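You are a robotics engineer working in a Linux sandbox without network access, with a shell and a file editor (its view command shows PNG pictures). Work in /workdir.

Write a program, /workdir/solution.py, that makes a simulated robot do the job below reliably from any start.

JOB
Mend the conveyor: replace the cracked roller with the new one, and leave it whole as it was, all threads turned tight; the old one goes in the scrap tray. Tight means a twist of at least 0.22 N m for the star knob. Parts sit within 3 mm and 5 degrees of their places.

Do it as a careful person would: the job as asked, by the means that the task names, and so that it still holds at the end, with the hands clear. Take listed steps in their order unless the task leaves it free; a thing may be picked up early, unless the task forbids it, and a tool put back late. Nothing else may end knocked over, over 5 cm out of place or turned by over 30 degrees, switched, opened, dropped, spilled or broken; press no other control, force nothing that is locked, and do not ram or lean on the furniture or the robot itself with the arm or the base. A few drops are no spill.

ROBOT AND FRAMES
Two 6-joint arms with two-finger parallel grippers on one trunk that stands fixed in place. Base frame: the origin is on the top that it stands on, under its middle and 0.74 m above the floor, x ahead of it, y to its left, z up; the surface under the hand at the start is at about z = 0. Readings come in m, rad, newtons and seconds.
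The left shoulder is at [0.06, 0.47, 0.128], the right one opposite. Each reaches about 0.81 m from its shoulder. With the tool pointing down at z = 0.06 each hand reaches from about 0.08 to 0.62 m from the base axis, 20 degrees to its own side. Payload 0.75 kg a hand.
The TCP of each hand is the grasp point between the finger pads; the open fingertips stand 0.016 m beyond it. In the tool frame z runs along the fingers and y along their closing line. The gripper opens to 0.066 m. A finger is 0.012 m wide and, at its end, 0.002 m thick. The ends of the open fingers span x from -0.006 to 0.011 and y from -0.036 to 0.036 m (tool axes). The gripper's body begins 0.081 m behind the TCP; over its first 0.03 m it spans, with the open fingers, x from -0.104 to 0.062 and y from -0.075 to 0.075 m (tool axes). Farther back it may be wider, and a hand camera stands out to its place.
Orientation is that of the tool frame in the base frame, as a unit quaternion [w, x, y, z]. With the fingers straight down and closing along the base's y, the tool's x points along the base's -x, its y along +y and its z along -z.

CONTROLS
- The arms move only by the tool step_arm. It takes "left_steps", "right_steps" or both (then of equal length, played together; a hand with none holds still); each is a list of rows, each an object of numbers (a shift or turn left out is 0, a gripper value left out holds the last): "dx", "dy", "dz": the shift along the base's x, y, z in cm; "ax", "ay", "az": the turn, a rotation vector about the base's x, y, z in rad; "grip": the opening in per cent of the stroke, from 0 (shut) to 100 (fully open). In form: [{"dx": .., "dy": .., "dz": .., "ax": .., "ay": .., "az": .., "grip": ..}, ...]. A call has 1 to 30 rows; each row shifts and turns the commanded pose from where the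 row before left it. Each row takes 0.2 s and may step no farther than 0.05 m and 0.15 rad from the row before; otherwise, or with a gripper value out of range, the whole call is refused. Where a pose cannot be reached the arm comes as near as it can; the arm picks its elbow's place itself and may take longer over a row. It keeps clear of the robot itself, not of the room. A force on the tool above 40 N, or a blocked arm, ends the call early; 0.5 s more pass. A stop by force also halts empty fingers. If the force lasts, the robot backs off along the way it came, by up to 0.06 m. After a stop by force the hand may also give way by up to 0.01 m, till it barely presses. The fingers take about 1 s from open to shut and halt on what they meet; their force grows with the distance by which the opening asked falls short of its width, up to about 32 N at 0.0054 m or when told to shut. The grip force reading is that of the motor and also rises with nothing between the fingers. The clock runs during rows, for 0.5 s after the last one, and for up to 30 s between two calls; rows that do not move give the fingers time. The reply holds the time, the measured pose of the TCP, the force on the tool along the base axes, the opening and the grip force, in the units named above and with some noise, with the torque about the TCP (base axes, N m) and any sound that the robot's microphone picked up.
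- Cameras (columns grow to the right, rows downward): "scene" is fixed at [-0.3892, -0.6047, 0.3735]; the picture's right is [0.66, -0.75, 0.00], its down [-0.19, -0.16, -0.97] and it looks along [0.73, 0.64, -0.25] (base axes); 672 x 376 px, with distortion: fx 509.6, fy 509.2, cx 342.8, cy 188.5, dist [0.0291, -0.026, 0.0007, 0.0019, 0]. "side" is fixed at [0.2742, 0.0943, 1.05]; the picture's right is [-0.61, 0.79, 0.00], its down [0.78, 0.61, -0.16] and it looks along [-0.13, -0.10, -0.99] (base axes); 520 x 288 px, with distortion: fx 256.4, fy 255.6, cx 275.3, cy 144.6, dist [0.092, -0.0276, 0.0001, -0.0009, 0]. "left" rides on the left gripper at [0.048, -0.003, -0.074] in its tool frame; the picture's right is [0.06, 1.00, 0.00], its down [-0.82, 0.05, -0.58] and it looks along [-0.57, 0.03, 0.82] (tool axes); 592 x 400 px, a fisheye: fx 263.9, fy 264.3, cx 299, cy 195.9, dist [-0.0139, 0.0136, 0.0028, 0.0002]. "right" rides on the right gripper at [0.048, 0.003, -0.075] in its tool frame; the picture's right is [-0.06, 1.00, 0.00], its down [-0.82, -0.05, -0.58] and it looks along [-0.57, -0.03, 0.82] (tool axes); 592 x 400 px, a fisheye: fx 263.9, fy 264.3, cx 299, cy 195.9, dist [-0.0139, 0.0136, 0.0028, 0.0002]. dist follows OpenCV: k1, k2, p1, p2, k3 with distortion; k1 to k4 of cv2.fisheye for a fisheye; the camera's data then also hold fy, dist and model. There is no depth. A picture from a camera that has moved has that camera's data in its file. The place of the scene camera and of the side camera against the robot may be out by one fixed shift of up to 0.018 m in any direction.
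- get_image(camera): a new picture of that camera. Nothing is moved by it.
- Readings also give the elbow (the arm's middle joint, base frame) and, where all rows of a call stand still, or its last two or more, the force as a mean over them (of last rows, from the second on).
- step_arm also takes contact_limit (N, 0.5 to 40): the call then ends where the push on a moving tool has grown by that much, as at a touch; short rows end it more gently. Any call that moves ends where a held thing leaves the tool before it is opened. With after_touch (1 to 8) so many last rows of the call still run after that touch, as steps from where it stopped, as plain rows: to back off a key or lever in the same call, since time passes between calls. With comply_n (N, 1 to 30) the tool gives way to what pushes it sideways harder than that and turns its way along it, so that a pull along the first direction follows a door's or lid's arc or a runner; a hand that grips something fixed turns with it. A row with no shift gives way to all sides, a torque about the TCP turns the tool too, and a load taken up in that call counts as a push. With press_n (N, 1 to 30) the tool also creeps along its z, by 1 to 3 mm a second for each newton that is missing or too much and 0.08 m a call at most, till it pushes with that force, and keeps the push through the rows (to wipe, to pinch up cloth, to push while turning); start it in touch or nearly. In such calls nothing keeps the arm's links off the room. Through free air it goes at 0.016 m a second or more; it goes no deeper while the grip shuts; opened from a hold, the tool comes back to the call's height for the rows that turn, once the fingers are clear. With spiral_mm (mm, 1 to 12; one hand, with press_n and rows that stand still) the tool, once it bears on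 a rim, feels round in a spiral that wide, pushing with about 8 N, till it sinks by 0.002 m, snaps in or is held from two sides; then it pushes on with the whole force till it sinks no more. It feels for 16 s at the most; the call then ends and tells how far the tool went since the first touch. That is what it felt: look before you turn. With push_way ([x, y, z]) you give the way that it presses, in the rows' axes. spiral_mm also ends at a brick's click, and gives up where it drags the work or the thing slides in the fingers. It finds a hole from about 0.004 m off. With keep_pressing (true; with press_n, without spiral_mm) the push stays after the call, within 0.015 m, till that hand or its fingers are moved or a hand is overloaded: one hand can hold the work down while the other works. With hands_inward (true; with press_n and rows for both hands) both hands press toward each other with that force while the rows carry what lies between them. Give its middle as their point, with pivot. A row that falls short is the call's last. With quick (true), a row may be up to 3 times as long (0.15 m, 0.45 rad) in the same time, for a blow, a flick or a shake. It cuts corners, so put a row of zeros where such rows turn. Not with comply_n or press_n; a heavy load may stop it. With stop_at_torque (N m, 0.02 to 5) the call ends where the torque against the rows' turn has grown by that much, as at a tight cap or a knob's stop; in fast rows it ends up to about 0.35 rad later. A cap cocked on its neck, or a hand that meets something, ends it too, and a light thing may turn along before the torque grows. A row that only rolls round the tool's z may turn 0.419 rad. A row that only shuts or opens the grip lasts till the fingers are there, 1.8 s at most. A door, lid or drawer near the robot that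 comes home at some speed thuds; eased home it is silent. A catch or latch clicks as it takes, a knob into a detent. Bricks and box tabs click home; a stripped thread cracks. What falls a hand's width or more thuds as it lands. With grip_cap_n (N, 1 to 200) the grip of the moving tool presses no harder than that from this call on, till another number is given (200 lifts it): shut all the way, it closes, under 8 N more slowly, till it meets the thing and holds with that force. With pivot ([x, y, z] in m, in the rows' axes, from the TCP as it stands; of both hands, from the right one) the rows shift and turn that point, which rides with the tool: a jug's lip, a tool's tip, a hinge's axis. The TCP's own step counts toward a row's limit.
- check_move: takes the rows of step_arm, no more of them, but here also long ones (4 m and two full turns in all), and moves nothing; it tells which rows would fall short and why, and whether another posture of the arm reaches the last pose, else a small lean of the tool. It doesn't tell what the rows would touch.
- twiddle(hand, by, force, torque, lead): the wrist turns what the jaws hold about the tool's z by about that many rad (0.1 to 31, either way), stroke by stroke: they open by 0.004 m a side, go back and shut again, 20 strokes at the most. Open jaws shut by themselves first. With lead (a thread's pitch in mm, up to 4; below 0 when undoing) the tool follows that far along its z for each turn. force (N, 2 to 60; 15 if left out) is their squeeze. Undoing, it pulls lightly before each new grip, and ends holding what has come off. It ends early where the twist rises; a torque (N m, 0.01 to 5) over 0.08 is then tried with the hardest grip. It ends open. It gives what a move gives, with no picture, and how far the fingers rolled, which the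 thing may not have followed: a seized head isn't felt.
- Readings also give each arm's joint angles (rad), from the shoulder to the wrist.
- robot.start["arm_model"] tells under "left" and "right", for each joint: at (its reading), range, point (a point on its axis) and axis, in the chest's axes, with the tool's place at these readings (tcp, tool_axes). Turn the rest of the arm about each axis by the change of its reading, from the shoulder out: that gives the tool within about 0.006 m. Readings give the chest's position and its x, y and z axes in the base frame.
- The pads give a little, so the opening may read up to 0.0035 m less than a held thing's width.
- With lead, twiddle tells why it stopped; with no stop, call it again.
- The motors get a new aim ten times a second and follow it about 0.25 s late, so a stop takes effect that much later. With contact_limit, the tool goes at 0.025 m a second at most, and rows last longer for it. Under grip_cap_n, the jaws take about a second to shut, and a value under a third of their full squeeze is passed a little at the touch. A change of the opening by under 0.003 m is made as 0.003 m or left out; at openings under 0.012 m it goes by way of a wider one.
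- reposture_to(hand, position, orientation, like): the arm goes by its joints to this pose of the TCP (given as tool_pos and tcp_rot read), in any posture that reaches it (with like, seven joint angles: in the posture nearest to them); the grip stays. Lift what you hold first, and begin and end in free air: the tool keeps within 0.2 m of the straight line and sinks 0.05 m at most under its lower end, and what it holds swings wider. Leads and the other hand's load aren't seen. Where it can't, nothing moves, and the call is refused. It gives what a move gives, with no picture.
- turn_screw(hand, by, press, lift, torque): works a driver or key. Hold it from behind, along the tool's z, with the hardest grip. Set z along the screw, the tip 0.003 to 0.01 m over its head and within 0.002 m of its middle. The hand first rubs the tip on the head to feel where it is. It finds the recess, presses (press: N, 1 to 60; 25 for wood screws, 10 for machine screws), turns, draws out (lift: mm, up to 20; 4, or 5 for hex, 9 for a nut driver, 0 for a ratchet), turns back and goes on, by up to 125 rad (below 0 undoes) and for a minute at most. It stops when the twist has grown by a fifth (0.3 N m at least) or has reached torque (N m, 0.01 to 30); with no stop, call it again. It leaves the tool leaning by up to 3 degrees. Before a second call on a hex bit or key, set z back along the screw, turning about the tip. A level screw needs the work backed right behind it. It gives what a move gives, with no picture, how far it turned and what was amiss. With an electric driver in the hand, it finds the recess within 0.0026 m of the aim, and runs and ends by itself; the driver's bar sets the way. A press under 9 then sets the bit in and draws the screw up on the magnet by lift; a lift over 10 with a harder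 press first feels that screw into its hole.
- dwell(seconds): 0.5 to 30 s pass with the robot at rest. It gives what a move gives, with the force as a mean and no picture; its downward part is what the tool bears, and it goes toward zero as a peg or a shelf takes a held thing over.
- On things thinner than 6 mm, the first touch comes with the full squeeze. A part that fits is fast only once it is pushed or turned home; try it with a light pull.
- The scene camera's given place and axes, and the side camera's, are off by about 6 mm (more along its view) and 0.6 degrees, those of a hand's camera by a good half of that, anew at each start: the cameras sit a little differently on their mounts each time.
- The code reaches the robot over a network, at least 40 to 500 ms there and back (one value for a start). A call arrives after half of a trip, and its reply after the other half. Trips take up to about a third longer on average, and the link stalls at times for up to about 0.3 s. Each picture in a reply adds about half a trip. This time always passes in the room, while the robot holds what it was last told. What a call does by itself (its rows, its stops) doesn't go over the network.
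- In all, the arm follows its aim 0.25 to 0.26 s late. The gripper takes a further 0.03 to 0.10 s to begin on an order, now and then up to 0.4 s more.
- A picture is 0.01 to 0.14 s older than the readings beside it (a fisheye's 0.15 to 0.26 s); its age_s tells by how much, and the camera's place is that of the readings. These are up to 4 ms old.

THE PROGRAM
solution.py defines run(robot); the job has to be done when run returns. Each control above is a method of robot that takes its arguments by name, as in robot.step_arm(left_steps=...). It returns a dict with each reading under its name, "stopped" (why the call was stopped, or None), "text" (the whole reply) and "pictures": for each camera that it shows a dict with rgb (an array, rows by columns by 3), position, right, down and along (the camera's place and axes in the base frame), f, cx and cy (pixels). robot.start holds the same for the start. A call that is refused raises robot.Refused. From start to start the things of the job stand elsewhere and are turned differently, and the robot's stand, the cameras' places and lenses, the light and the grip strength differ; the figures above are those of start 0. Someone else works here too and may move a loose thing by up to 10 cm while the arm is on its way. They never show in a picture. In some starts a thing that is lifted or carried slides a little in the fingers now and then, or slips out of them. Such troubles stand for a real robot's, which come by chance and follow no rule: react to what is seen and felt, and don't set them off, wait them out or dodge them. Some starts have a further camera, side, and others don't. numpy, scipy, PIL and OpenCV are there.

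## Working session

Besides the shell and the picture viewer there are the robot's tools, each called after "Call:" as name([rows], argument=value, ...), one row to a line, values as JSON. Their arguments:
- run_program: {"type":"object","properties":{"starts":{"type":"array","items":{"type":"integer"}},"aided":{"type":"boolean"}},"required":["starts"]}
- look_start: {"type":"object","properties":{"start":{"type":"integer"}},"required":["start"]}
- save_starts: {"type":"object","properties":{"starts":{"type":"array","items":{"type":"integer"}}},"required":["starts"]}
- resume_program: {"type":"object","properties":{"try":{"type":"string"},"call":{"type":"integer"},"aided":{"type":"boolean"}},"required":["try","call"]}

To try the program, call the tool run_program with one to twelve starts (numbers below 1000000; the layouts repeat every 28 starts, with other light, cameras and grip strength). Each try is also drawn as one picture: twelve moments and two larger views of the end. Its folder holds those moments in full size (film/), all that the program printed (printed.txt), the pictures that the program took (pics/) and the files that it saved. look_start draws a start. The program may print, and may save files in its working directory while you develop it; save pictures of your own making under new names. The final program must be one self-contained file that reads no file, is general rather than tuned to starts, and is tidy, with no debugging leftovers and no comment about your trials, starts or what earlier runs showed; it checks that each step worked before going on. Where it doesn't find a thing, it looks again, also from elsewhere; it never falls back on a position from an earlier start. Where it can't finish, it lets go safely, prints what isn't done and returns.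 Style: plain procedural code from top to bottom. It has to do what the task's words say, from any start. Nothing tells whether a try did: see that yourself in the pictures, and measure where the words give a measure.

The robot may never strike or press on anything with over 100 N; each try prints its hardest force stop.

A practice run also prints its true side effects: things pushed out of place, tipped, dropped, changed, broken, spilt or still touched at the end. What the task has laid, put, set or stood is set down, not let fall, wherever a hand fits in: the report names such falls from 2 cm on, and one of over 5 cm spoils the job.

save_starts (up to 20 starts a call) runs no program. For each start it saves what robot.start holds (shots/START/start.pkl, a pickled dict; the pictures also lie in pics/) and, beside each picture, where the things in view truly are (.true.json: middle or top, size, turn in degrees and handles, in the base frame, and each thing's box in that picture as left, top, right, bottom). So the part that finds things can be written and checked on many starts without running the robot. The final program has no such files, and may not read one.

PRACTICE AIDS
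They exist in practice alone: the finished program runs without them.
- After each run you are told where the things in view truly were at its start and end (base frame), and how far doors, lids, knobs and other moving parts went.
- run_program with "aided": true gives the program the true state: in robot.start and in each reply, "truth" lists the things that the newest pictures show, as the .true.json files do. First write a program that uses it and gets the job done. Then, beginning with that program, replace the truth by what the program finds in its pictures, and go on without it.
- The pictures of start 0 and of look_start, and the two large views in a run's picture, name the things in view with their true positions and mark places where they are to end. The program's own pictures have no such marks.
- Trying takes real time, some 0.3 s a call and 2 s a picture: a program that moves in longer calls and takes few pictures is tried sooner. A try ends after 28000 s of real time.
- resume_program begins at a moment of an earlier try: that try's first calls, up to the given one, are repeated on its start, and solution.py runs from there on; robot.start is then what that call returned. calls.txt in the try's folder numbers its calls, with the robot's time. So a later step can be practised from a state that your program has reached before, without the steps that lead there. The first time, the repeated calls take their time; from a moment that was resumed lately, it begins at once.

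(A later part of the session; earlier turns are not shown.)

```bash
cd /workdir; cat src/p2.py
```

```text
# ---------------------------------------------------------------- pictures

# The outline of a finger's face that the hand camera sees, in the tool frame, with the jaws shut.
FINGER = np.array([[16.87, 18.63, -23.06], [8.88, .58, 17.48], [-.67, -.08, 15.73], [-27.17, 7.29, -56.73]]) / 1000
CELL = .004
GRID = np.stack(np.meshgrid(np.arange(-.28, .72, CELL), np.arange(-.72, .72, CELL), indexing='ij'), -1)


def camera_frame(pic):
    U, _, V = np.linalg.svd(np.column_stack([pic['right'], pic['down'], pic['along']]))
    return frame(pic['position'], U @ V)


def project(pic, P):
    """Points in a hand camera's frame to pixels."""
    k, r = pic['dist'], np.maximum(length(P[..., :2]), 1e-9)
    a = np.arctan2(r, P[..., 2])
    bent = a * (1 + k[0] * a ** 2 + k[1] * a ** 4 + k[2] * a ** 6 + k[3] * a ** 8)
    return P[..., :2] * (bent / r)[..., None] * [pic['f'], pic['fy']] + [pic['cx'], pic['cy']]


def rays(pic, uv):
    scale = np.array([pic['f'], pic['fy']])
    guess = (uv - [pic['cx'], pic['cy']]) / scale
    for _ in range(4):
        a = np.maximum(length(guess), 1e-9)[..., None]
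        ray = np.concatenate([guess * np.sin(a) / a, np.cos(a)], -1)
        guess = guess + (uv - project(pic, ray)) / scale
    return ray


def sample(image, uv, border=cv2.BORDER_REPLICATE):
    at = uv.astype(np.float32).reshape(len(uv), -1, 2)
    return cv2.remap(image, at, None, cv2.INTER_LINEAR, borderMode=border).reshape(uv.shape[:-1] + image.shape[2:])


def in_sight(pic, uv):
    return sample(pic['sight'], uv, cv2.BORDER_CONSTANT) == 255


def across(pic, P, ways):
    """Where edge points fall in the picture, and the edges' normals there."""
    uv = project(pic, P)
    t = unit(project(pic, P + 1e-4 * ways) - uv)
    return uv, np.column_stack([-t[:, 1], t[:, 0]])


def prepare(pic, mount, gap):
    """Adds a white-balanced image, its brightness, and the part that the fingers leave in sight."""
    rgb = pic['rgb'].astype(np.float32)
    some = rgb[::3, ::3].reshape(-1, 3)
    grey = some[(some.max(1) > 60) & (some.max(1) < 250) & (some.min(1) > .72 * some.max(1))]
    gain = 1 / np.median(grey / grey.mean(1, keepdims=True), 0) if len(grey) > 50 else np.ones(3)
    height, width = rgb.shape[:2]
    sight = np.zeros((height, width), np.uint8)
    cv2.circle(sight, (round(pic['cx']), round(pic['cy'])), width // 2 - 6, 255, -1)
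    jaw = np.vstack([[.035, .15, -.04], [.03, .045, -.037], [.026, .012, -.04], FINGER,
                     [-.03, .008, -.08], [-.03, .1, -.12]])
    finger = np.vstack([FINGER[0] + .45 * (FINGER[0] - FINGER[1]), FINGER[1:]])
    for side in (-1, 1):
        for corners, closing in ((jaw, [[width / 2 + side * width, 2 * height]]), (finger, np.zeros((0, 2)))):
            P = (corners + [0, gap / 2, 0]) * [1, side, 1]
            uv = project(pic, put(inv(mount), np.vstack([np.linspace(a, b, 8) for a, b in zip(P, P[1:])])))
            cv2.fillPoly(sight, [np.round(np.vstack([uv, closing])).astype(np.int32)], 0)
    sight[-30:] = 0
    return dict(pic, image=cv2.GaussianBlur(rgb * gain.astype(np.float32), (0, 0), .5),
                bright=float(np.percentile(rgb.max(2), 80)), sight=cv2.erode(sight, np.ones((7, 7), np.uint8)))


def colours(pic, rgb):
    """How far each pixel has each colour, from 0 to about 1."""
    r, g, b = rgb[..., 0], rgb[..., 1], rgb[..., 2]
    has = np.zeros(rgb.shape[:-1] + (8,), np.float32)
    rich, hue = (r - b) / (r + b + 30), (r - g) / np.maximum(r - b, 1)
    # Colours pale as the red channel nears its limit.
    warmth = rich * (1 + 1.5 * ramp(r, 200, 245))
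    has[..., BLUE] = ramp(-rich, .04, .2)
    has[..., WARM] = ramp(warmth, .08, .4) * ramp(hue, .85, .7)
    has[..., RED] = ramp(warmth, .1, .25) * ramp(hue, .7, .85)
    has[..., YELLOW] = ramp(warmth, .1, .25) * ramp(hue, .38, .28)
    has[..., BROWN] = ramp(warmth, .1, .2) * ramp(hue, .28, .38) * ramp(hue, .85, .7)
    has[..., DARK] = 1.6 * ramp(np.log((rgb.max(-1) + 5) / pic['bright']), 0, -2) * ramp(abs(rich), .3, .12)
    return has


def find_mount(pic, given, gap):
    """Where the camera truly sits in the tool frame, from the fingers' outline in its picture."""
    P, ways = [], []
    for side in (-1, 1):
        corners = (FINGER + [0, gap / 2, 0]) * [1, side, 1]
        for a, b, shares in zip(corners, corners[1:], ((.15, .93, 12), (.3, .7, 3), (.05, .85, 14))):
            P.append(a + np.linspace(*shares)[:, None] * (b - a))
            ways.append(np.tile(-side * unit(b - a), (shares[2], 1)))
    P, ways, x = np.vstack(P), np.vstack(ways), np.zeros(6)
    grey = pic['rgb'].max(2).astype(np.float32)
    bright = np.percentile(grey, 75)

    def mount(x):
        return frame(given[:3, 3] + .004 * x[:3], turn(.005 * x[3:]) @ given[:3, :3])

    def misses(x):
        return ((project(pic, put(inv(mount(x)), P)) - seen) * normal).sum(1)

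    for reach in (30, 20, 10, 5, 3):
        T = inv(mount(x))
        uv, normal = across(pic, put(T, P), ways @ T[:3, :3].T)
        steps = np.arange(-reach - 4, reach + 4.01, .5)
        profile = sample(grey, uv[:, None] + steps[:, None] * normal[:, None])
        outer, inner = profile[:, :-8], profile[:, 8:]
        drop = np.log((outer + 15) / (inner + 15)) * ramp(inner / bright, .8, .5) * ramp(outer / bright, .4, .7)
        window = np.clip(drop.argmax(1)[:, None] + np.arange(-2, 11), 0, len(steps) - 1)
        slope = np.maximum(-np.diff(np.take_along_axis(profile, window, 1)), 0) ** 2
        seen = uv + ((slope * (steps[window][:, :-1] + .25)).sum(1) / (slope.sum(1) + 1e-9))[:, None] * normal
        for _ in range(5):
            x = descend(misses, x, 4 * (drop.max(1) > .2) / (1 + (6 * misses(x) / reach) ** 2))
    return mount(x) if np.mean(abs(misses(x)) < .7) > .5 else given


def descend(misses, x, weights):
    """One least-squares step, with x held lightly to zero."""
    r = misses(x)
    J = np.column_stack([(misses(x + e) - r) / 1e-3 for e in np.eye(len(x)) * 1e-3])
    return x - np.linalg.solve(J.T @ (J * weights[:, None]) + np.eye(len(x)), J.T @ (weights * r) + x)


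def visible_edges(pic, solids, others, shades, pitch):
    """The points of the solids' outline at which one of these colours ends, with inward normals."""
    P, ways, inside = outline([s for s in solids if s[3] in shades], pitch)
    uv, normal = across(pic, P, ways)
    keep = in_sight(pic, uv) & in_sight(pic, uv + 3 * normal) & in_sight(pic, uv - 3 * normal)
    keep &= cast(solids + others, unit(P))[0] > length(P) - .0008
    P, uv, normal, inside = P[keep], uv[keep], normal[keep], inside[keep]
    met = np.array([cast(solids + others, rays(pic, uv + s * normal))[1] for s in (-3, -.3, .3, 3)])
    backwards = met[2] != inside
    normal[backwards], met[:, backwards] = -normal[backwards], met[::-1, backwards]
    keep = (met[2:] == inside).all(0) & (met[:2] != inside).all(0)
    return P[keep], uv[keep], normal[keep], inside[keep], met[1, keep]


def seek(pic, uv, normal, inside, outside, reach):
    """Finds the change of colour along each normal; gives its place and how plain it is."""
    steps = np.arange(-reach - 3, reach + 3.01, .5)
    at = uv[:, None] + steps[:, None] * normal[:, None]
    along = np.column_stack([-normal[:, 1], normal[:, 0]])[:, None]
    rgb = sum(sample(pic['image'], at + s * along) for s in (-1, 0, 1)) / 3
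    has, each, n = colours(pic, rgb), np.arange(len(uv)), len(steps) - 12
    lead = has[each, :, inside] - has[each, :, outside]
    rise = sum(lead[:, 6 + a:6 + a + n] - lead[:, 6 - a:6 - a + n] for a in (1, 2, 4, 6)) / 4
    rise *= ramp(has[each, :, inside][:, 11:11 + n], .1, .45) * in_sight(pic, at[:, 6:-6])
    best = (rise * (1 - .25 * (steps[6:-6] / reach) ** 2)).argmax(1)
    window = best[:, None] + np.arange(13)
    piece = rgb[each[:, None], window]
    change = piece[:, -2:].mean(1) - piece[:, :2].mean(1)
    slope = np.maximum((np.diff(piece, axis=1) * change[:, None]).sum(2), 0) ** 2
    offset = (slope * (steps[window][:, :-1] + .25)).sum(1) / (slope.sum(1) + 1e-9)
    return uv + offset[:, None] * normal, ramp(rise[each, best], .1, .3)


def fit(pic, T, solids, others, spread, pivot=None, reaches=(12, 6, 3, 2), shades=None):
    """Fits a model's outline to the picture. T, the others and the pivot are in the camera's frame.

    spread says how far T may be off along and about its own axes. Gives the pose, the number of
    outline points that were met, and their share of those in sight.
    """
    pivot = T[:3, 3] if pivot is None else pivot
    axes = np.kron(np.eye(2), T[:3, :3]) * spread
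    shades = shades or [solids[0][3]]
    pitch = np.clip(length(T[:3, 3]) / 60, .001, .003) if DARK in shades else .003

    def change(x):
        d = axes @ x
        return frame(d[:3]) @ turned(d[3:], pivot)

    def misses(x):
        return ((project(pic, put(change(x), P)) - seen) * normal).sum(1)

    x = np.zeros(6)
    for reach in reaches:
        P, uv, normal, inside, outside = visible_edges(pic, moved(change(x) @ T, solids), others, shades, pitch)
        if len(P) < 8:
            return T, 0, 0.
        P = put(inv(change(x)), P)
        seen, plain = seek(pic, uv, normal, inside, outside, reach)
        for scale in np.array([.5, .35, .25, .2, .2]) * reach:
            x = descend(misses, x, plain / (1 + (misses(x) / scale) ** 2) ** 2 / max(1., scale) ** 2 / 2)
    met = (plain > .3) & (abs(misses(x)) < 1.2)
    pic['debug'] = dict(uv=project(pic, put(change(x), P)), seen=seen, met=met, r=misses(x), P=put(inv(T), P))  # DEV
    return change(x) @ T, int(met.sum()), met.mean()


def slid_to_hole(pic, T):
    """A guide's pose in the camera's frame, slid along the guide to where its stud's hole is seen, if it is."""
    places, angles = np.arange(-.07, .07, .0005), np.arange(16) * np.pi / 8
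    ring, blue = np.column_stack([np.cos(angles), np.sin(angles), 0 * angles]), []
    for radius in (.002, .0055):
        uv = project(pic, put(T, HOLE + places[:, None, None] * [1, 0, 0] + radius * ring))
        seen = in_sight(pic, uv)
        share = (colours(pic, sample(pic['image'], uv))[..., BLUE] * seen).sum(1) / np.maximum(seen.sum(1), 1)
        blue.append(np.where(seen.sum(1) > 3, share, np.nan))
    scores = np.nan_to_num(blue[1] - blue[0]) - 2 * abs(places)
    pic['hole'] = np.round([scores.max(), 1000 * places[scores > scores.max() - .05].mean()], 2).tolist()  # DEV
    return T @ frame([places[scores > scores.max() - .05].mean(), 0, 0]) if scores.max() > .35 else T


def table_view(pic, height, hidden_by=()):
    """The colours on a level plane, cell by cell of GRID, and which cells are in sight."""
    P = put(inv(pic['frame']), np.dstack([GRID, np.full(GRID.shape[:2], height)]))
    uv = project(pic, P)
    seen = in_sight(pic, uv) & (P[..., 2] > 0) & (length(P) < 2.2 * (pic['frame'][2, 3] - height))
    seen[seen] = cast(moved(inv(pic['frame']), hidden_by), unit(P[seen]))[1] == NONE
    return colours(pic, sample(pic['image'], uv)) * seen[..., None], seen


def match(view, solids, shades, yaws):
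    """How well the solids, seen from above, match the view with their origin at each cell.

    shades maps the solids' colours to the colours to look for. Gives the best score and its yaw.
    """
    n = int(max(length(F[:2, 3]) + length(half) for _, F, half, _ in solids) / CELL) + 5
    cells = np.mgrid[-n:n + 1, -n:n + 1].reshape(2, -1).T * CELL
    met = cast(moved(frame([0, 0, -9]), solids), unit(np.c_[cells, np.full(len(cells), -9.)]))[1]
    scores = np.zeros((len(yaws),) + view.shape[:2], np.float32)
    for own, sought in shades.items():
        body = (met == own).reshape(2 * n + 1, -1).astype(np.float32)
        rim = cv2.dilate(body, np.ones((9, 9))) - cv2.dilate(body, np.ones((3, 3)))
        stencil, plane = (body / body.sum() - rim / rim.sum()) / len(shades), view[..., sought].copy()
        for score, yaw in zip(scores, yaws):
            spin = cv2.getRotationMatrix2D((n, n), np.degrees(yaw), 1)
            score += cv2.filter2D(plane, -1, cv2.warpAffine(stencil, spin, body.shape), borderType=cv2.BORDER_CONSTANT)
    return scores.max(0), np.array(yaws)[scores.argmax(0)]
```

```bash
cd /workdir; cat src/p3.py
```

```text
# ---------------------------------------------------------------- the arms

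HANDS = {'left': 1, 'right': -1}
JOINTS = [0, 1, 3, 4, 5, 6]
# First guesses, refined by every move: how far each joint hangs below its aim, and how far friction holds it back.
SAG = np.array([0, -14., -7., 0, 0, 0]) / 1000
PLAY = np.array([2.5, 14., 7., 3., 4., 2.]) / 1000
OPEN, WRIST_BACK, STRETCH, ROLL_RANGE = .066, .2, .598, 3.

job = SimpleNamespace()


class Trouble(Exception):
    """A step could not be done."""


def forward(arm, q):
    """The tool's pose, as it is read, and the Jacobian at these joint angles."""
    model, T, axes, points = arm.model, frame(arm.chest), [], []
    for j, angle in zip(JOINTS, q):
        axis, point = unit(np.array(model['axis'][j])), np.array(model['point'][j])
        axes.append(T[:3, :3] @ axis)
        points.append(put(T, point))
        T = T @ turned(axis * (angle - model['at'][j]), point)
    T = T @ arm.tool
    return T, np.hstack([np.cross(axes, T[:3, 3] - np.array(points)), axes]).T


def take_readings(reply):
    for arm in job.arms.values():
        q = np.array(reply[arm.name + '_joint angles'])[JOINTS]
        T, J = forward(arm, q)
        miss = np.array(reply[arm.name + '_tool_pos']) - T[:3, 3]
        arm.q = q + np.linalg.lstsq(np.vstack([5 * J[:3], np.eye(6)]), np.r_[5 * miss, np.zeros(6)], rcond=None)[0]
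        arm.read = forward(arm, arm.q)[0]
        arm.gap = reply[arm.name + '_finger_gap']
        arm.force = np.array(reply[arm.name + '_contact_force'])
        arm.twist = -np.array(reply[arm.name + '_ft_torque']) @ arm.read[:3, 2]
    job.reply = reply  # DEV


def corrected(arm, read):
    """A reading of the tool's pose, less the error that the camera last showed."""
    return frame(read[:3, 3] + arm.shift, turn(arm.tilt) @ read[:3, :3])


def pose(arm):
    return corrected(arm, arm.read)


def as_read(arm, T):
    return frame(T[:3, 3] - arm.shift, turn(-arm.tilt) @ T[:3, :3])


def roll(arm):
    """The wrist's roll, clockwise from above, from the middle of its range."""
    return arm.q[5] * arm.roll_sense


def stretch(arm, T):
    return length(put(as_read(arm, T), [0, 0, -WRIST_BACK]) - arm.shoulder)


def within_reach(arm, T):
    """The pose, leant towards the shoulder as far as is needed to reach it."""
    for _ in range(90):
        if stretch(arm, T) < STRETCH:
            break
        T = turned(.008 * unit(np.cross(T[:3, 2], T[:3, 3] - arm.shoulder)), T[:3, 3]) @ T
    return T


def joints_for(arm, T):
    want, q = as_read(arm, within_reach(arm, T)), arm.q
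    d = apart(arm.read, want)
    n = 1 + int(max(length(d[:3]) / .03, length(d[3:]) / .2))
    for share in np.minimum(np.arange(1, n + 4) / n, 1):
        F, J = forward(arm, q)
        q = q + np.linalg.solve(J.T @ J + 1e-6 * np.eye(6), J.T @ apart(F, between(arm.read, want, share)))
    q[5] = np.clip((q[5] + np.pi) % (2 * np.pi) - np.pi, -ROLL_RANGE, ROLL_RANGE)
    return q


def sync(arm):
    """Makes the commanded pose a known one where the arm rests; at the start and at a stop the robot sets its own."""
    arm.aim = np.clip(arm.q + arm.sag, *arm.limits)
    T = forward(arm, arm.aim)[0]
    try:
        take_readings(job.robot.reposture_to(
            hand=arm.name, position=T[:3, 3].tolist(), like=np.insert(arm.q, 2, 0).tolist(),
            orientation=np.roll(Rotation.from_matrix(T[:3, :3]).as_quat(), 1).tolist()))
    except job.robot.Refused:
        note('SYNC REFUSED')  # DEV
        pass


def play(arm, rows, **options):
    """Plays the rows; gives the reason if they were stopped."""
    for first in range(0, len(rows), 30):
        reply = job.robot.step_arm(**{arm.name + '_steps': rows[first:first + 30]}, **options)
        take_readings(reply)
        if reply['stopped'] or 'press_n' in options:
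            note('STOP', (reply['stopped'] or '')[:110], arm.force, round(arm.twist, 2))  # DEV
            sync(arm)
            return reply['stopped']
    return None


def row(d):
    return dict(zip(('dx', 'dy', 'dz', 'ax', 'ay', 'az'), map(float, np.r_[100 * d[:3], d[3:]])))


def grip_row(gap):
    return {'grip': float(np.clip(gap / OPEN * 100, 0, 100))}


def roll_rows(arm, to, step=.41):
    """Rows that roll the wrist to this angle."""
    angle = np.clip(to, -ROLL_RANGE, ROLL_RANGE) - arm.aim[5] * arm.roll_sense
    n = 1 + int(abs(angle) / step)
    arm.aim = arm.aim + np.eye(6)[5] * angle * arm.roll_sense
    return [row(np.r_[0, 0, 0, forward(arm, arm.aim)[0][:3, 2] * angle / n])] * n


def rows_to(arm, aim, step=.035):
    """Rows that take the commanded pose along a straight line to that of these joint angles."""
    aim = np.clip(aim, *arm.limits)
    A, B = forward(arm, arm.aim)[0], forward(arm, aim)[0]
    swing = max(abs(aim - arm.aim).max(), length(apart(A, B)[3:]))
    n = 1 + int(max(length(B[:3, 3] - A[:3, 3]) / step, swing / min(.13, 6 * step)))
    while True:
        way = [frame(A[:3, 3] + s * (B[:3, 3] - A[:3, 3]), forward(arm, arm.aim + s * (aim - arm.aim))[0][:3, :3])
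               for s in np.linspace(0, 1, n + 1)]
        steps = [apart(a, b) for a, b in zip(way, way[1:])]
        if max(length(d[3:]) for d in steps) < .145:
            break
        n += 1
    arm.aim = aim
    return [row(d) for d in steps]


def relax_rows(arm, lift=0.):
    """Rows that put the aim where the arm is, so that it neither presses nor creeps."""
    return rows_to(arm, arm.q + arm.sag + np.linalg.lstsq(forward(arm, arm.q)[1], np.eye(6)[2] * lift, rcond=.01)[0])


def move(arm, T, step=.035, free=.05, **options):
    """Goes to a pose, leading each joint by its friction.

    A miss smaller than free is taken to be due to the arm and not to a touch, and refines the sag and the friction.
    """
    q, before = joints_for(arm, T), arm.q
    way = q - before
    if abs(way).max() > .2:
        way = q - joints_for(arm, between(pose(arm), T, .8))
        way[5] = q[5] - before[5]
    sense = np.sign(way) * (abs(way) > .0007 * np.array([1, 1, 1, 2, 2, 2]))
    stopped = play(arm, rows_to(arm, q + arm.sag + sense * arm.play, step) + [row(np.zeros(6))], **options)
    if not stopped and length(pose(arm)[:3, 3] - T[:3, 3]) < free:
        miss, far = np.clip(q - arm.q, -.03, .03), abs(q - before) > .03
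        arm.sag = np.clip(arm.sag + np.where(far, .5, .4) * miss * abs(sense), SAG - .03, SAG + .03)
        arm.play = np.clip(arm.play + np.where(far, 0, .25) * miss * sense, .4 * PLAY, 1.7 * PLAY)
    return stopped


def settle(arm, T, within, tries=5, free=.05):
    """Moves until the tool is that near the pose."""
    T = within_reach(arm, T)
    for _ in range(tries):
        d = apart(pose(arm), T)
        if length(d[:3]) < within and length(d[3:]) < 8 * within:
            break
        if move(arm, T, .015, free):
            raise Trouble(f'the {arm.name} hand has met something')
    note('  settle', mm(apart(pose(arm), T)[:3]), deg(apart(pose(arm), T)[3:]), _)  # DEV


def jaws(arm, gap):
    if abs(gap - arm.gap) > .001:
        play(arm, [grip_row(gap)])


def picture(arm):
    pic = prepare(job.robot.get_image(camera=arm.name)['pictures'][arm.name], arm.mount, arm.gap)
    pic['frame'], pic['read'] = pose(arm) @ arm.mount, arm.read
    keep(arm, pic)  # DEV
    return pic


def set_up(robot):
    job.robot, job.arms, start = robot, {}, robot.start
    for name, side in HANDS.items():
        model, chest = start['arm_model'][name], np.array(start['chest position'])
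        sense = np.sign(np.dot(model['axis'][6], model['tool_axes'][2]))
        z, wrist = sense * unit(np.array(model['axis'][6])), np.array(model['point'][6])
        y = unit(np.cross(z, model['tool_axes'][0]))
        job.arms[name] = SimpleNamespace(
            name=name, side=side, model=model, chest=chest, shoulder=chest + model['point'][1], roll_sense=sense,
            tool=frame(wrist + z * (z @ (model['tcp'] - wrist)), np.column_stack([np.cross(y, z), y, z])),
            limits=(np.array(model['range'])[JOINTS] + [.01, -.01]).T, shift=np.zeros(3), tilt=np.zeros(3),
            sag=SAG, play=PLAY)
    take_readings(start)
    for arm in job.arms.values():
        pic = start['pictures'][arm.name]
        arm.mount = find_mount(pic, inv(arm.read) @ camera_frame(pic), arm.gap)
        note('mount', arm.name, mm(arm.mount[:3, 3]))  # DEV
```

```bash
cd /workdir; sed -n 1,520p src/p4.py
```

```text
# ---------------------------------------------------------------- what is known of the things

TILTS = [(frame(R=turn([a, 0, 0]) @ turn([0, 0, flip])), .2 * abs(a))
         for a in np.radians([0, 7, -7, 14, -14, 21, -21, 28, -28]) for flip in (0, np.pi)]
KNOB_GRIP = KNOB_HEIGHT + .004
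HOME = .003
SAME = np.eye(4)
ENDWISE = (SAME, level([0, -.026, 0], np.pi))
FALLEN, UPTURNED = tipped(1.43), tipped(np.pi)

# Of each kind of thing:
#   solids, colour   its model
#   rest, face       the heights of its origin and of its face when it lies on the table
#   yaws             the headings to try when searching
#   starts           the poses near a guess from which a fit is begun, each with a doubt
#   depth, tilt      how far a guess may be off in height and in tilt
#   turns, holds     the turns that leave it the same and the ways to hold it, each with a cost
#   gaps, opening    the least and the greatest gap of the jaws that hold it, and their opening to take it
#   shifts           how far it may move in them, along and about its axes
#   rim, clear       the heights over its seat at which it bears on the rim and at which it is clear
KINDS = {
    'knob': dict(
        solids=KNOB, colour=DARK, rest=0., face=.036, yaws=[0.],
        starts=[(level([0, 0, 0], a), 0) for a in np.radians([0, 36, 18, 54])], depth=.008, tilt=.03,
        turns=[(level([0, 0, 0], a), 0) for a in np.arange(5) * 2 * np.pi / 5],
        holds=[(down([0, 0, KNOB_GRIP], -1.03), 0)], gaps=(.0245, .0365), opening=.046,
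        shifts=[.002, .002, .002, .025, .025, .3], rim=.006, clear=.019),
    # Taken by its head with the hand leaning well over that, it can be stood up; else by its hub or by its ends.
    'fallen knob': dict(
        solids=moved(FALLEN, KNOB), face=.015, yaws=np.radians(range(0, 360, 20)),
        starts=[(SAME, 0), (level([0, 0, 0], np.pi), 0)], turns=[(SAME, 0)], gaps=(.016, .048), opening=.056,
        shifts=[.003, .002, .003, .05, .15, .1],
        holds=[(frame([x, 0, z], turn([0, b, 0])) @ down([0, 0, .008], a), .03 * (b < .4))
               for x, z, leans in ((.01, .0165, (.65, .5, .2, -.2, -.5)), (-.015, .0135, (.2, -.2, -.5)))
               for b in leans for a in (0, np.pi)]
        + [(frame([-.0047, 0, .013], turn([b, 0, 0])) @ down([0, 0, .008], a), .03)
           for b in (0, .35, -.35) for a in (-np.pi / 2, np.pi / 2)]),
    'upturned knob': dict(
        solids=moved(UPTURNED, KNOB), face=.02, gaps=(.016, .025), opening=.036,
        holds=[(frame([0, 0, .032], turn([0, .55, 0])) @ down([0, 0, .008], a), 0) for a in (0, np.pi)]),
    # Its hub hangs between two rollers.
    'hanging knob': dict(
        tilt=.2, opening=.04,
        holds=[(frame([0, 0, .036], turn([0, 0, a]) @ turn([b, 0, 0])) @ down([0, 0, .012]), .02 * abs(b))
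               for a in np.arange(4) * np.pi / 10 for b in (0, .25, -.25)]),
    'guide': dict(
        solids=GUIDE, colour=BLUE, rest=0., face=.008, yaws=np.radians(range(0, 180, 5)),
        starts=[(frame([x, 0, 0]) @ S, .12 * (x != 0)) for x in (0, -.02, .02, -.04, .04, -.06, .06) for S in ENDWISE],
        depth=.0003, tilt=.03, turns=[(SAME, 0)],
        holds=[(down([0, 0, .029], a) @ frame([-.012, 0, 0]), 0) for a in (0, np.pi)], gaps=(.0015, .0094),
        opening=.022, shifts=[.004, .0003, .003, .003, .04, .01], rim=.016, clear=.021),
    'fallen guide': dict(
        solids=moved(TOPPLED, GUIDE), holds=[(down([0, -.024, .034], a), 0) for a in (0, np.pi)]),
    # One end of it lies on something. It is taken across its whole width, as it may also have rolled.
    'leaning guide': dict(
        face=.03, depth=.01, tilt=.15, gaps=(.0015, .045), opening=.06,
        starts=[(frame([0, 0, .125 * abs(b)], turn([0, b, 0])) @ S, .1) for b in (-.3, .3, -.15, .15) for S in ENDWISE],
        holds=[(down([x, -.012, .012], a), .1 * abs(x)) for x in (0, -.02, .02, -.04, .04) for a in (0, np.pi)]),
    'roller': dict(
        solids=ROLLER, colour=WARM, rest=ROLLER_RADIUS, face=.02, yaws=np.radians(range(0, 180, 10)),
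        starts=[(SAME, 0)], depth=.008, tilt=.03, turns=TILTS,
        holds=[(down([x, 0, .008]), 4 * abs(x)) for x in (0, -.015, .015)], gaps=(.025, .037), opening=.041,
        shifts=[.005, .0015, .003, 1e-4, .06, .03], rim=.008, clear=.024),
    'tray': dict(
        solids=TRAY, colour=RED, rest=0., face=.02, yaws=np.radians(range(0, 180, 10)),
        starts=[(SAME, 0)], depth=.008, tilt=.03),
    'cradle': dict(
        solids=CRADLE, colour=BROWN, rest=0., face=.008, yaws=np.radians(range(0, 180, 15)),
        starts=[(SAME, 0)], tilt=.03),
}
# The kinds that a dropped part of each colour may be found as, with the height of what it then lies on.
FORMS = {DARK: [(kind, floor) for kind in ('knob', 'fallen knob', 'upturned knob') for floor in (0, FLANGE_TOP)]
         + [('hanging knob', .023)],
         BLUE: [('guide', 0), ('fallen guide', 0), ('leaning guide', 0), ('leaning guide', .04)]}
KNOB_LAYS = [(level([0, 0, 0], a) @ tipped(b) @ level([0, 0, 0], spin), .1 * b)
             for a in np.arange(8) * np.pi / 4 for b in (0, 1.43, 2.04) for spin in (0, np.pi)]
# What changes once it is in the fingers, so that it is laid down the right way up. A fallen guide is let go leaning
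# beyond its balance. A leaning guide may be anywhere between the jaws.
RIGHTING = {
    'fallen knob': dict(turns=[(S @ inv(FALLEN), cost) for S, cost in KNOB_LAYS]),
    'upturned knob': dict(turns=[(S @ inv(UPTURNED), cost) for S, cost in KNOB_LAYS]),
    'hanging knob': dict(turns=KNOB_LAYS),
    'fallen guide': dict(opening=.013, turns=[(S @ turned([.82, 0, 0], np.array([0, -.026, 0])), 0) for S in ENDWISE]),
    'leaning guide': dict(solids=[box([-.13, -.043, 0], [.13, .019, .03])]),
}

ROBOT = [rod([0, 0, 0], [0, 0, .095], .042), rod([0, 0, .09], [-.15, 0, .56], .02),
         box([-.26, -.08, .52], [-.06, .08, .7])] \
    + [rod([.06, y, 0], [.06, y, .15], .105) for y in (-.47, .47)] \
    + [box([-.15, y - .06, 0], [0, y + .06, .06]) for y in (-.47, .47)]
TABLE = [box([-2, -2, -1], [2, 2, 0])]
# In the conveyor's frame: the space behind it in which the leaflet leans, and the reach of the bench.
LEAFLET = moved(frame([.13, 0, 0], turn([0, .46, 0])), [box([0, -.38, -.1], [.4, .3, .36])])
BENCH = np.array([.4, .6])
FLOOR = np.dstack([GRID, 0 * GRID[..., 0]])


def add_thing(name, kind, seat=None, **changes):
    """state is 'seated' (in the conveyor), 'held', 'loose' or 'lost'; pose is where it was last seen."""
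    thing = SimpleNamespace(**{'sought': KINDS[kind]['colour'], **KINDS[kind], **changes}, name=name, kind=kind,
                            seat=seat, pose=seat, place=None, missed=[], state='lost' if seat is None else 'seated')
    job.things.append(thing)
    return thing


def held_thing():
    return next((t for t in job.things if t.state == 'held'), None)


def solids_of(state, but=None):
    return [s for t in job.things if t.state == state and t is not but for s in moved(t.pose, t.solids)]


def obstacles(but=None):
    return ROBOT + moved(job.conveyor, FRAME) + solids_of('seated', but) + solids_of('loose', but)


def hand_points(gap):
    """Points on the outside of the hand, in the tool frame."""
    depths = np.linspace(-.017, .072, 13)
    marks = [-.017, .005, .028, .05, .072]
    fingers = [[np.interp(d, marks, xs), side * (gap / 2 + np.interp(d, marks, [.002, .012, .021, .025, .025])), -d]
               for d in depths for side in (-1, 1)
               for xs in ([-.004, -.01, -.018, -.028, -.02], [.01, .016, .024, .032, .025])]
    blocks = [([-.022, 0, .025], np.linspace(-.078, .078, 9), [-.072, -.1]),
              ([.044, .066], [-.018, 0, .018], [-.065, -.09]), ([-.035, .035], [-.035, .035], [-.15, -.2]),
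              ([-.106, -.08, -.055], [-.028, 0, .028], [-.1, -.125, -.15])]
    return np.vstack([fingers] + [np.stack(np.meshgrid(*b), -1).reshape(-1, 3) for b in blocks])


def surface_points(thing):
    return outline(moved(frame([0, 0, -1]), thing.solids), .015)[0] + [0, 0, 1]


def footprint(thing):
    """Points on a thing and on the ends of the fingers that take it."""
    fingers = put(thing.holds[0][0], hand_points(thing.opening))
    return np.vstack([surface_points(thing), fingers[fingers[:, 2] < .042]])


# ---------------------------------------------------------------- planning the hands' ways

def backed(T, distance):
    return T @ frame([0, 0, -distance])


def strain(arm, T):
    """The cost of a pose near the end of the arm's reach or of its roll, with the elbow far back, or leaning far."""
    out = (put(T, [0, 0, -WRIST_BACK]) - arm.shoulder)[:2]
    twist = (heading(as_read(arm, T)) - np.arctan2(out[1], out[0])) % (2 * np.pi) - np.pi
    return 12 * max(0, stretch(arm, raised(T, .03)) - .58) + max(0, abs(twist) - 2.7) + .3 * max(0, .27 - length(out)) \
        + 2 * max(0, T[2, 2] + .58)


def room_for(poses, P, solids):
    """How clear of the solids these points of the tool are at each pose."""
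    poses = np.array(poses)
    return clearance(np.einsum('nij,pj->npi', poses[:, :3, :3], P) + poses[:, None, :3, 3], solids).min(1)


def costs_of(arm, options, gap, thing):
    """The whole cost of each (tool pose, cost): less where it is clear of things, easy to reach and little turned."""
    poses, P = [T for T, _ in options], hand_points(gap)
    room = np.min([room_for([backed(T, d) for T in poses], P, obstacles(thing)) for d in (0, .045)]
                  + [4 * room_for(poses, P, TABLE)], 0)
    job.room = room  # DEV
    return np.interp(room, [-.1, 0, .005, .02], [4, .05, .01, 0]) \
        - 3 * np.minimum(room_for(poses, P, moved(job.conveyor, LEAFLET)), 0) \
        + [cost + strain(arm, T) + .004 * length(apart(pose(arm), T)[3:]) for T, cost in options]


def choose(arm, options, gap, thing):
    costs = costs_of(arm, options, gap, thing); i = costs.argmin()  # DEV
    note('choose', i, 'of', len(options), 'cost', round(costs[i], 3), 'room', mm(job.room[i]), 'stretch', mm(stretch(arm, options[i][0])), 'lean', deg(options[i][0][:2, 2]))  # DEV
    return costs_of(arm, options, gap, thing).argmin()


def plan_way(arm, T):
    """A way up, across and down to a pose, as low and straight as keeps the hand and its load clear of everything."""
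    thing, here, shares = held_thing(), pose(arm), np.linspace(0, 1, 12)
    P = np.vstack([hand_points(arm.gap)] + ([put(thing.in_hand, surface_points(thing))] if thing else []))
    things, leaflet = TABLE, []
    if job.conveyor is not None:
        things, leaflet = TABLE + obstacles()[len(ROBOT):], moved(job.conveyor, LEAFLET)
    (ax, ay), (bx, by) = here[:2, 3], T[:2, 3]
    corners = [(max(ax, bx, .2), ay), (max(ax, bx, .2), by), (ax, by), (bx, ay), (.14, .22 * arm.side),
               (0, .22 * arm.side), (.27, .36 * arm.side)]
    best = np.inf, None
    for via in [[]] + [[frame([x, y, 0], F[:3, :3])] for x, y in corners for F in (here, T)]:
        marks = [here] + via + [T]
        detour = length(np.diff([F[:2, 3] for F in marks], axis=0)).sum() - length(T[:2, 3] - here[:2, 3])
        extra = .005 * detour + sum(.001 + .1 * strain(arm, raised(F, .12)) for F in via)
        if extra > best[0]:
            continue
        joints = [arm.q] + [joints_for(arm, raised(F, max(0, .12 - F[2, 3]))) for F in marks[1:]]
        turns = [corrected(arm, forward(arm, a + s * (b - a))[0])[:3, :3]
                 for a, b in zip(joints, joints[1:]) for s in shares]
        for height in np.arange(.09, .25, .015):
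            cost = extra + .01 * (height - .09)
            if cost > best[0]:
                break
            way = [raised(F, max(0, height - F[2, 3])) for F in marks]
            line = [A[:3, 3] + s * (B[:3, 3] - A[:3, 3]) for A, B in zip(way, way[1:]) for s in shares]
            poses = [frame(p, R) for p, R in zip(line, turns)]
            climbs = [between(A, B, s) for A, B in ((here, way[0]), (T, way[-1])) for s in (.3, .6)]
            cost += max(0, .016 - room_for(poses, P, things).min()) \
                + max(0, .016 - room_for(poses + climbs, P, ROBOT).min()) \
                + .25 * max(0, -room_for(poses, P, leaflet).min())
            best = min(best, (cost, way), key=lambda plan: plan[0])
    note('travel', arm.name, 'cost', mm(best[0]), [mm(F[:3, 3]) for F in best[1]])  # DEV
    return best[1] + [T]


def travel(arm, T):
    """Goes to a pose by a clear way; tells whether it got there."""
    sync(arm)
    for F in plan_way(arm, T):
        d = apart(pose(arm), within_reach(arm, F))
        if length(d[:3]) > .005 or length(d[3:]) > .03:
            stopped = move(arm, F, .025 if held_thing() else .035)
            check_hold(arm)
            if stopped:
                raise Trouble(f'the {arm.name} hand was stopped on its way')
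    if length(pose(arm)[:3, 3] - T[:3, 3]) > .025: note('SHORT', mm(pose(arm)[:3, 3] - T[:3, 3]))  # DEV
    return length(pose(arm)[:3, 3] - T[:3, 3]) < .025


def park(arm):
    travel(arm, down([.34, .38 * arm.side, .27]))


def use(arm):
    """Only one hand is over the work at a time."""
    if job.active is not arm:
        park(job.active)
        job.active = arm


def nearer_arm(*poses):
    return min(job.arms.values(), key=lambda arm: max(length(T[:2, 3] - arm.shoulder[:2]) for T in poses))


# ---------------------------------------------------------------- looking

NARROW, WIDE = (12, 6, 3, 2), (30, 15, 7, 3, 2)
SEEN, PLAIN = .55, .92
VIEWPOINTS = ((.17, .2), (.24, .08), (.12, .27))


def in_the_way(pic, but=None):
    """Everything known that may hide something in this picture."""
    load = held_thing()
    return obstacles(but) + (moved(pic['frame'] @ inv(job.active.mount) @ load.in_hand, load.solids) if load else [])


def fit_in_room(pic, T, solids, others, spread, **options):
    """fit, with poses in the base frame."""
    C = inv(pic['frame'])
    T, count, share = fit(pic, C @ T, solids, moved(C, others), np.array(spread), **options)
    return pic['frame'] @ T, count, share


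def take_error(arm, pic, seen_at):
    """Corrects the arm's readings so that the conveyor in this picture is where it belongs."""
    pic['frame'] = job.conveyor @ inv(seen_at) @ pic['frame']
    true = pic['frame'] @ inv(arm.mount)
    arm.shift, arm.tilt = true[:3, 3] - pic['read'][:3, 3], turn_of(true[:3, :3] @ pic['read'][:3, :3].T)
    pic['frame'] = corrected(arm, pic['read']) @ arm.mount


def see_conveyor(arm, pic, but, least):
    """The pose at which the conveyor, but for one part, appears; None if fewer outline points than least are met."""
    solids = FRAME + moved(inv(job.conveyor), solids_of('seated', but))
    others = [s for t in job.things if t.state == 'held' for s in moved(pose(arm) @ t.in_hand, t.solids)]
    others += solids_of('loose') + (moved(but.pose, but.solids) if but and but.state == 'seated' else [])
    for spread, reaches in (([.004] * 3 + [.015] * 3, NARROW), ([.01] * 3 + [.04] * 3, WIDE)):
        T, count, share = fit_in_room(pic, job.conveyor, solids, others, spread, reaches=reaches,
                                      pivot=inv(arm.mount)[:3, 3], shades=[BLUE, WARM])
        job.seen = count, round(share, 2)  # DEV
        if count >= least and share > .6:
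            return T
        if least == 30: note('locate FAILED', count, round(share, 2))  # DEV
    return None


def locate_hand(arm, pic, but=None, least=30):
    """Corrects the arm's readings by the conveyor. Tells whether enough of it was seen."""
    T = see_conveyor(arm, pic, but, least)
    if T is not None:
        take_error(arm, pic, T)
        note('locate', arm.name, *job.seen, mm(arm.shift), deg(arm.tilt), 'at', mm(put(inv(job.conveyor), pose(arm)[:3, 3])), 'roll', round(roll(arm), 1))  # DEV
    return T is not None


def aligned(arm, pic):
    """The picture, placed by the conveyor if that is in view."""
    T = see_conveyor(arm, pic, None, 100)
    return pic if T is None else dict(pic, frame=job.conveyor @ inv(T) @ pic['frame'])


def located_picture(arm, but=None):
    """A picture in which the conveyor shows where the hand is; taken from higher up if need be."""
    for height in (0, .025, .025):
        if height:
            lift(arm, height)
        pic = picture(arm)
        if locate_hand(arm, pic, but):
            return pic
    raise Trouble('the conveyor is not seen where it should be')


def measure(pic, thing, T, shift, depth):
    """Fits a thing that lies near this pose. Gives its pose and how well it is seen, from 0 to 1."""
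    middle = np.mean([F[:3, 3] for _, F, _, _ in thing.solids[:2]], 0)
    spread = [shift, shift, depth, thing.tilt, thing.tilt, .3 if thing.colour == DARK else .1]
    best = T, 0
    for reaches in (NARROW, WIDE):
        for S, doubt in thing.starts:
            found, count, share = fit_in_room(pic, T @ S, thing.solids, in_the_way(pic, thing), spread,
                                              pivot=put(inv(pic['frame']) @ T @ S, middle), reaches=reaches)
            # From above a guide looks much the same either way round, so the way it last lay is preferred.
            doubt += .15 * (thing.colour == BLUE and found[:3, 0] @ thing.pose[:3, 0] < 0)
            best = max(best, (found, share * ramp(count, 8, 24) - doubt), key=lambda pair: pair[1])
            if best[1] > .85:
                return best
    return best


def levelled(thing, T):
    """The level pose that leaves the thing's face where it is at this pose."""
    face = np.array([0, 0, thing.face - thing.rest])
    return level(put(T, face) - face, heading(T))


def resting(thing, T, floor):
    """The pose of a thing that rests at this height and is seen at this pose."""
    if thing.kind == 'leaning guide':
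        middle = np.array([0, -.01, .01])
        return level(put(T, middle), heading(T)) @ frame(R=turn([0, -np.arcsin(T[2, 0]), 0])) @ frame(-middle)
    T = levelled(thing, T)
    return T if floor else raised(T, thing.rest - T[2, 3])


def sighting(pics, thing, floor):
    """The merit and the pose of the best match for a thing on the table or, with a floor, on the conveyor.

    Matches near its last place count for more.
    """
    local = abs(put(inv(job.conveyor), FLOOR)[..., :2])
    possible = (local < [.1, .14]).all(-1) if floor else \
        (local < BENCH + .02).all(-1) & (clearance(FLOOR + [0, 0, .01], moved(job.conveyor, FRAME)) > .005)
    distance = 0 * possible if thing.pose is None else length(GRID - thing.pose[:2, 3])
    cost, guesses = np.where(possible & (distance < .4), np.minimum(distance, .25), 9), []
    # The gaps between the rollers are as dark as a knob.
    cost += .35 * (local < [UPRIGHT_X, .125]).all(-1) * (thing.colour == DARK)
    for pic in pics:
        hidden_by = [s for s in in_the_way(pic) if not floor or s[3] == thing.colour]
        view = table_view(pic, floor + thing.face, hidden_by)[0]
        scores, yaws = match(view, thing.solids, {thing.colour: thing.sought}, thing.yaws)
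        for _ in range(4):
            cell = np.unravel_index((scores - cost).argmax(), scores.shape)
            if scores[cell] > .2:
                T = level(np.r_[GRID[cell], floor + thing.rest], yaws[cell])
                guesses.append((scores[cell] - cost[cell], pic, T))
            scores[length(GRID - GRID[cell]) < .04] = 0
    best = 0, None
    for score, pic, T in sorted(guesses, key=lambda guess: -guess[0])[:8]:
        if best[0] > .85 + score / 2:
            break
        T, quality = measure(pic, thing, T, .008, .012)
        afloat = abs(put(T, surface_points(thing))[:, 2].min() - floor)
        merit = quality + score / 2 - 6 * min(afloat, .04)
        note('spot', thing.name, thing.kind, floor, round(score, 2), round(quality, 2), 'merit', round(merit, 2), mm(T[:3, 3]), deg(heading(T)))  # DEV
        # The parts are also printed on the leaflet, so in its place only a very good match counts.
        printed = merit < 1.05 and clearance(T[:3, 3], moved(job.conveyor, LEAFLET)) < -.025
        if quality > SEEN and merit > best[0] and not printed:
            best = merit, resting(thing, T, floor)
    return best


def spot(pics, thing, least=PLAIN):
    """Searches these pictures for a thing in each of its forms. Tells whether a match of this merit was found."""
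    thing.state, forms = 'lost', [({}, 0)]
    if thing.colour in FORMS:
        usual = KINDS[FORMS[thing.colour][0][0]]
        forms = [({**usual, **KINDS[kind], 'kind': kind}, floor) for kind, floor in FORMS[thing.colour]]
    matches = [(*sighting(pics, SimpleNamespace(**{**vars(thing), **form}), floor), form) for form, floor in forms]
    merit, T, form = max(matches, key=lambda found: found[0])
    if merit > least:
        vars(thing).update(form, state='loose', pose=T)
    return merit > least


def fell_into_seat(pic, thing):
    """Tells whether a part that was lost over its seat is seen there."""
    if thing.seat is None or length(thing.pose[:2, 3] - thing.seat[:2, 3]) > .03:
        return False
    T, quality = measure(pic, thing, raised(thing.seat, .004), .004, .008)
    note('in seat?', thing.name, round(quality, 2), mm(apart(thing.seat, T)[:3]), deg(apart(thing.seat, T)[3:]))  # DEV
    if quality > SEEN:
        thing.state, thing.pose = 'seated', T
    return quality > SEEN


def look_round(arm, x, y):
    """Three pictures from high above that cover the table on the arm's side and in the middle."""
    use(arm)
    if not held_thing():
        jaws(arm, OPEN)
    pics = []
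    for pitch in (.3, -.15, -.6):
        T = frame(R=turn([0, -pitch, 0])) @ down([0, 0, 0])
        T = frame(np.array([x, y * arm.side, .38]) - put(T, arm.mount[:3, 3])) @ T
        if pics:
            move(arm, T)
        else:
            travel(arm, T)
        pics.append(picture(arm) if job.conveyor is None else aligned(arm, picture(arm)))
    return pics


def search(arm, thing):
    """Looks for a thing all round where it was, then over the whole table; at first only a plain match will do."""
    for (x, y), least, first in zip(VIEWPOINTS, (PLAIN, .75, 0), (0, .7, -.7)):
        for yaw in (first, first + 2.1, first - 2.1) if thing.pose is not None else ():
            use(arm)
            if not held_thing():
                jaws(arm, OPEN)
            views = [(down(np.r_[thing.pose[:2, 3] + [dx, dy], .17], yaw), length([dx, dy]))
                     for dx in (-.05, 0, .05) for dy in (-.05, 0, .05)]
            travel(arm, views[choose(arm, views, arm.gap, None)][0])
            pic = picture(arm)
            if (locate_hand(arm, pic, least=100) and fell_into_seat(pic, thing)) or spot([pic], thing, least):
                return
        for each in [arm] + [other for other in job.arms.values() if other is not arm and not held_thing()]:
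            if spot(look_round(each, x, y), thing, least):
                return
    raise Trouble(f'the {thing.name} is not found')


def look_at(arm, thing):
    """Measures a loose thing anew and tells whether it lies where it was thought to; if not, finds it again."""
    pic, before = picture(arm), thing.pose
    located = locate_hand(arm, pic, least=100)
    T, quality = measure(pic, thing, before, .006, thing.depth)
    note('look', thing.name, round(quality, 2), mm(apart(before, T)[:3]), deg(apart(before, T)[3:]), located)  # DEV
    if quality < SEEN:
        if not spot([pic], thing):
            search(arm, thing)
        return False
    if thing.kind == 'guide':
        T = pic['frame'] @ slid_to_hole(pic, inv(pic['frame']) @ T)
        note('  hole', pic['hole'])  # DEV
    T = thing.pose = levelled(thing, T)
    if not located:
        # Without the conveyor in sight, the thing's known height tells that of the hand.
        arm.shift = arm.shift + [0, 0, before[2, 3] - T[2, 3]]
        thing.pose[2, 3] = before[2, 3]
    return length(T[:2, 3] - before[:2, 3]) < .015


def view_conveyor(arm):
    """Looks round until the conveyor is seen. Gives the pictures, the best of them and the conveyor's pose in it."""
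    for x, y in VIEWPOINTS:
        pics, guesses, best = look_round(arm, x, y), [], (250, None, None)
        for pic in pics:
            scores, yaws = match(table_view(pic, .055)[0], WHOLE, {BLUE: BLUE, WARM: WARM},
                                 np.radians(range(-90, 90, 6)))
            cell = np.unravel_index(scores.argmax(), scores.shape)
            guesses.append((scores[cell], pic, level(np.r_[GRID[cell], 0], yaws[cell])))
        for score, pic, guess in sorted(guesses, key=lambda guess: -guess[0])[:2]:
            # The rollers repeat, so the fit starts at several places along the conveyor.
            for along in np.arange(-.08, .09, .02):
                T, count, share = fit_in_room(pic, guess @ frame([0, along, 0]), WHOLE, [], [.015] * 3 + [.06] * 3,
                                              shades=[BLUE, WARM], reaches=(18, 9, 5, 3, 2))
                if score > .2 and share > .6 and count > best[0]:
                    note('conveyor', arm.name, round(score, 2), count, round(share, 2), mm(T[:3, 3]), deg(turn_of(T[:3, :3])))  # DEV
                    best = count, pic, T
        if best[1] is not None:
            return pics, best[1], best[2]
    raise Trouble('the conveyor is not found')


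def cracked_slot(pics):
    """The number of the slot whose roller is brown rather than yellow, or None if that is not plain."""
    hues = []
    for y in SLOTS:
        P = put(job.conveyor, [[x, y + side, .059] for x in np.linspace(-.03, .03, 15) for side in (-.005, 0, .005)])
        rgb = []
        for pic in pics:
            uv = project(pic, put(inv(pic['frame']), P))
            rgb.append(sample(pic['image'], uv)[in_sight(pic, uv)])
        r, g, b = np.vstack(rgb).T
        warm = r > 1.2 * b + 5
        hues.append(np.median((r - g)[warm] / (r - b)[warm]) if warm.sum() > 15 else np.nan)
    if np.isnan(hues).any() or np.diff(np.sort(hues))[-1] < .06:
        return None
    return np.argmax(hues)


def coloured_cells(pic, hidden_by=()):
    """The cells of the table in which something coloured is seen, and all that are seen."""
    view, seen = table_view(pic, .008, hidden_by)
    return cv2.blur(view[..., [BLUE, WARM, RED]].max(-1), (3, 3)) > .15, seen


def survey():
    """Finds the conveyor, its parts and the bare parts of the table. Gives the cracked roller and the pictures."""
    views = [view_conveyor(arm) for arm in job.arms.values()]
    # The hands' places are read better than their tilts, so the conveyor is placed by where it sees them.
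    read = np.array([pic['read'][:3, 3] for _, pic, _ in views])
    local = np.array([put(inv(T), pic['read'][:3, 3]) for _, pic, T in views])
    yaw = np.arctan2(*(read[0] - read[1])[1::-1]) - np.arctan2(*(local[0] - local[1])[1::-1])
    job.conveyor = level((read - put(level([0, 0, 0], yaw), local)).mean(0) * [1, 1, 0], yaw)
    for end, side in (('near', -1), ('far', 1)):
        add_thing(f'{end} knob', 'knob', job.conveyor @ knob_seat(side), rise=0.)
        add_thing(f'{end} guide', 'guide', job.conveyor @ guide_seat(side))
    rollers, pics = [add_thing('roller', 'roller', job.conveyor @ roller_seat(y)) for y in SLOTS], []
    for arm, (more, best, T) in zip(job.arms.values(), views):
```

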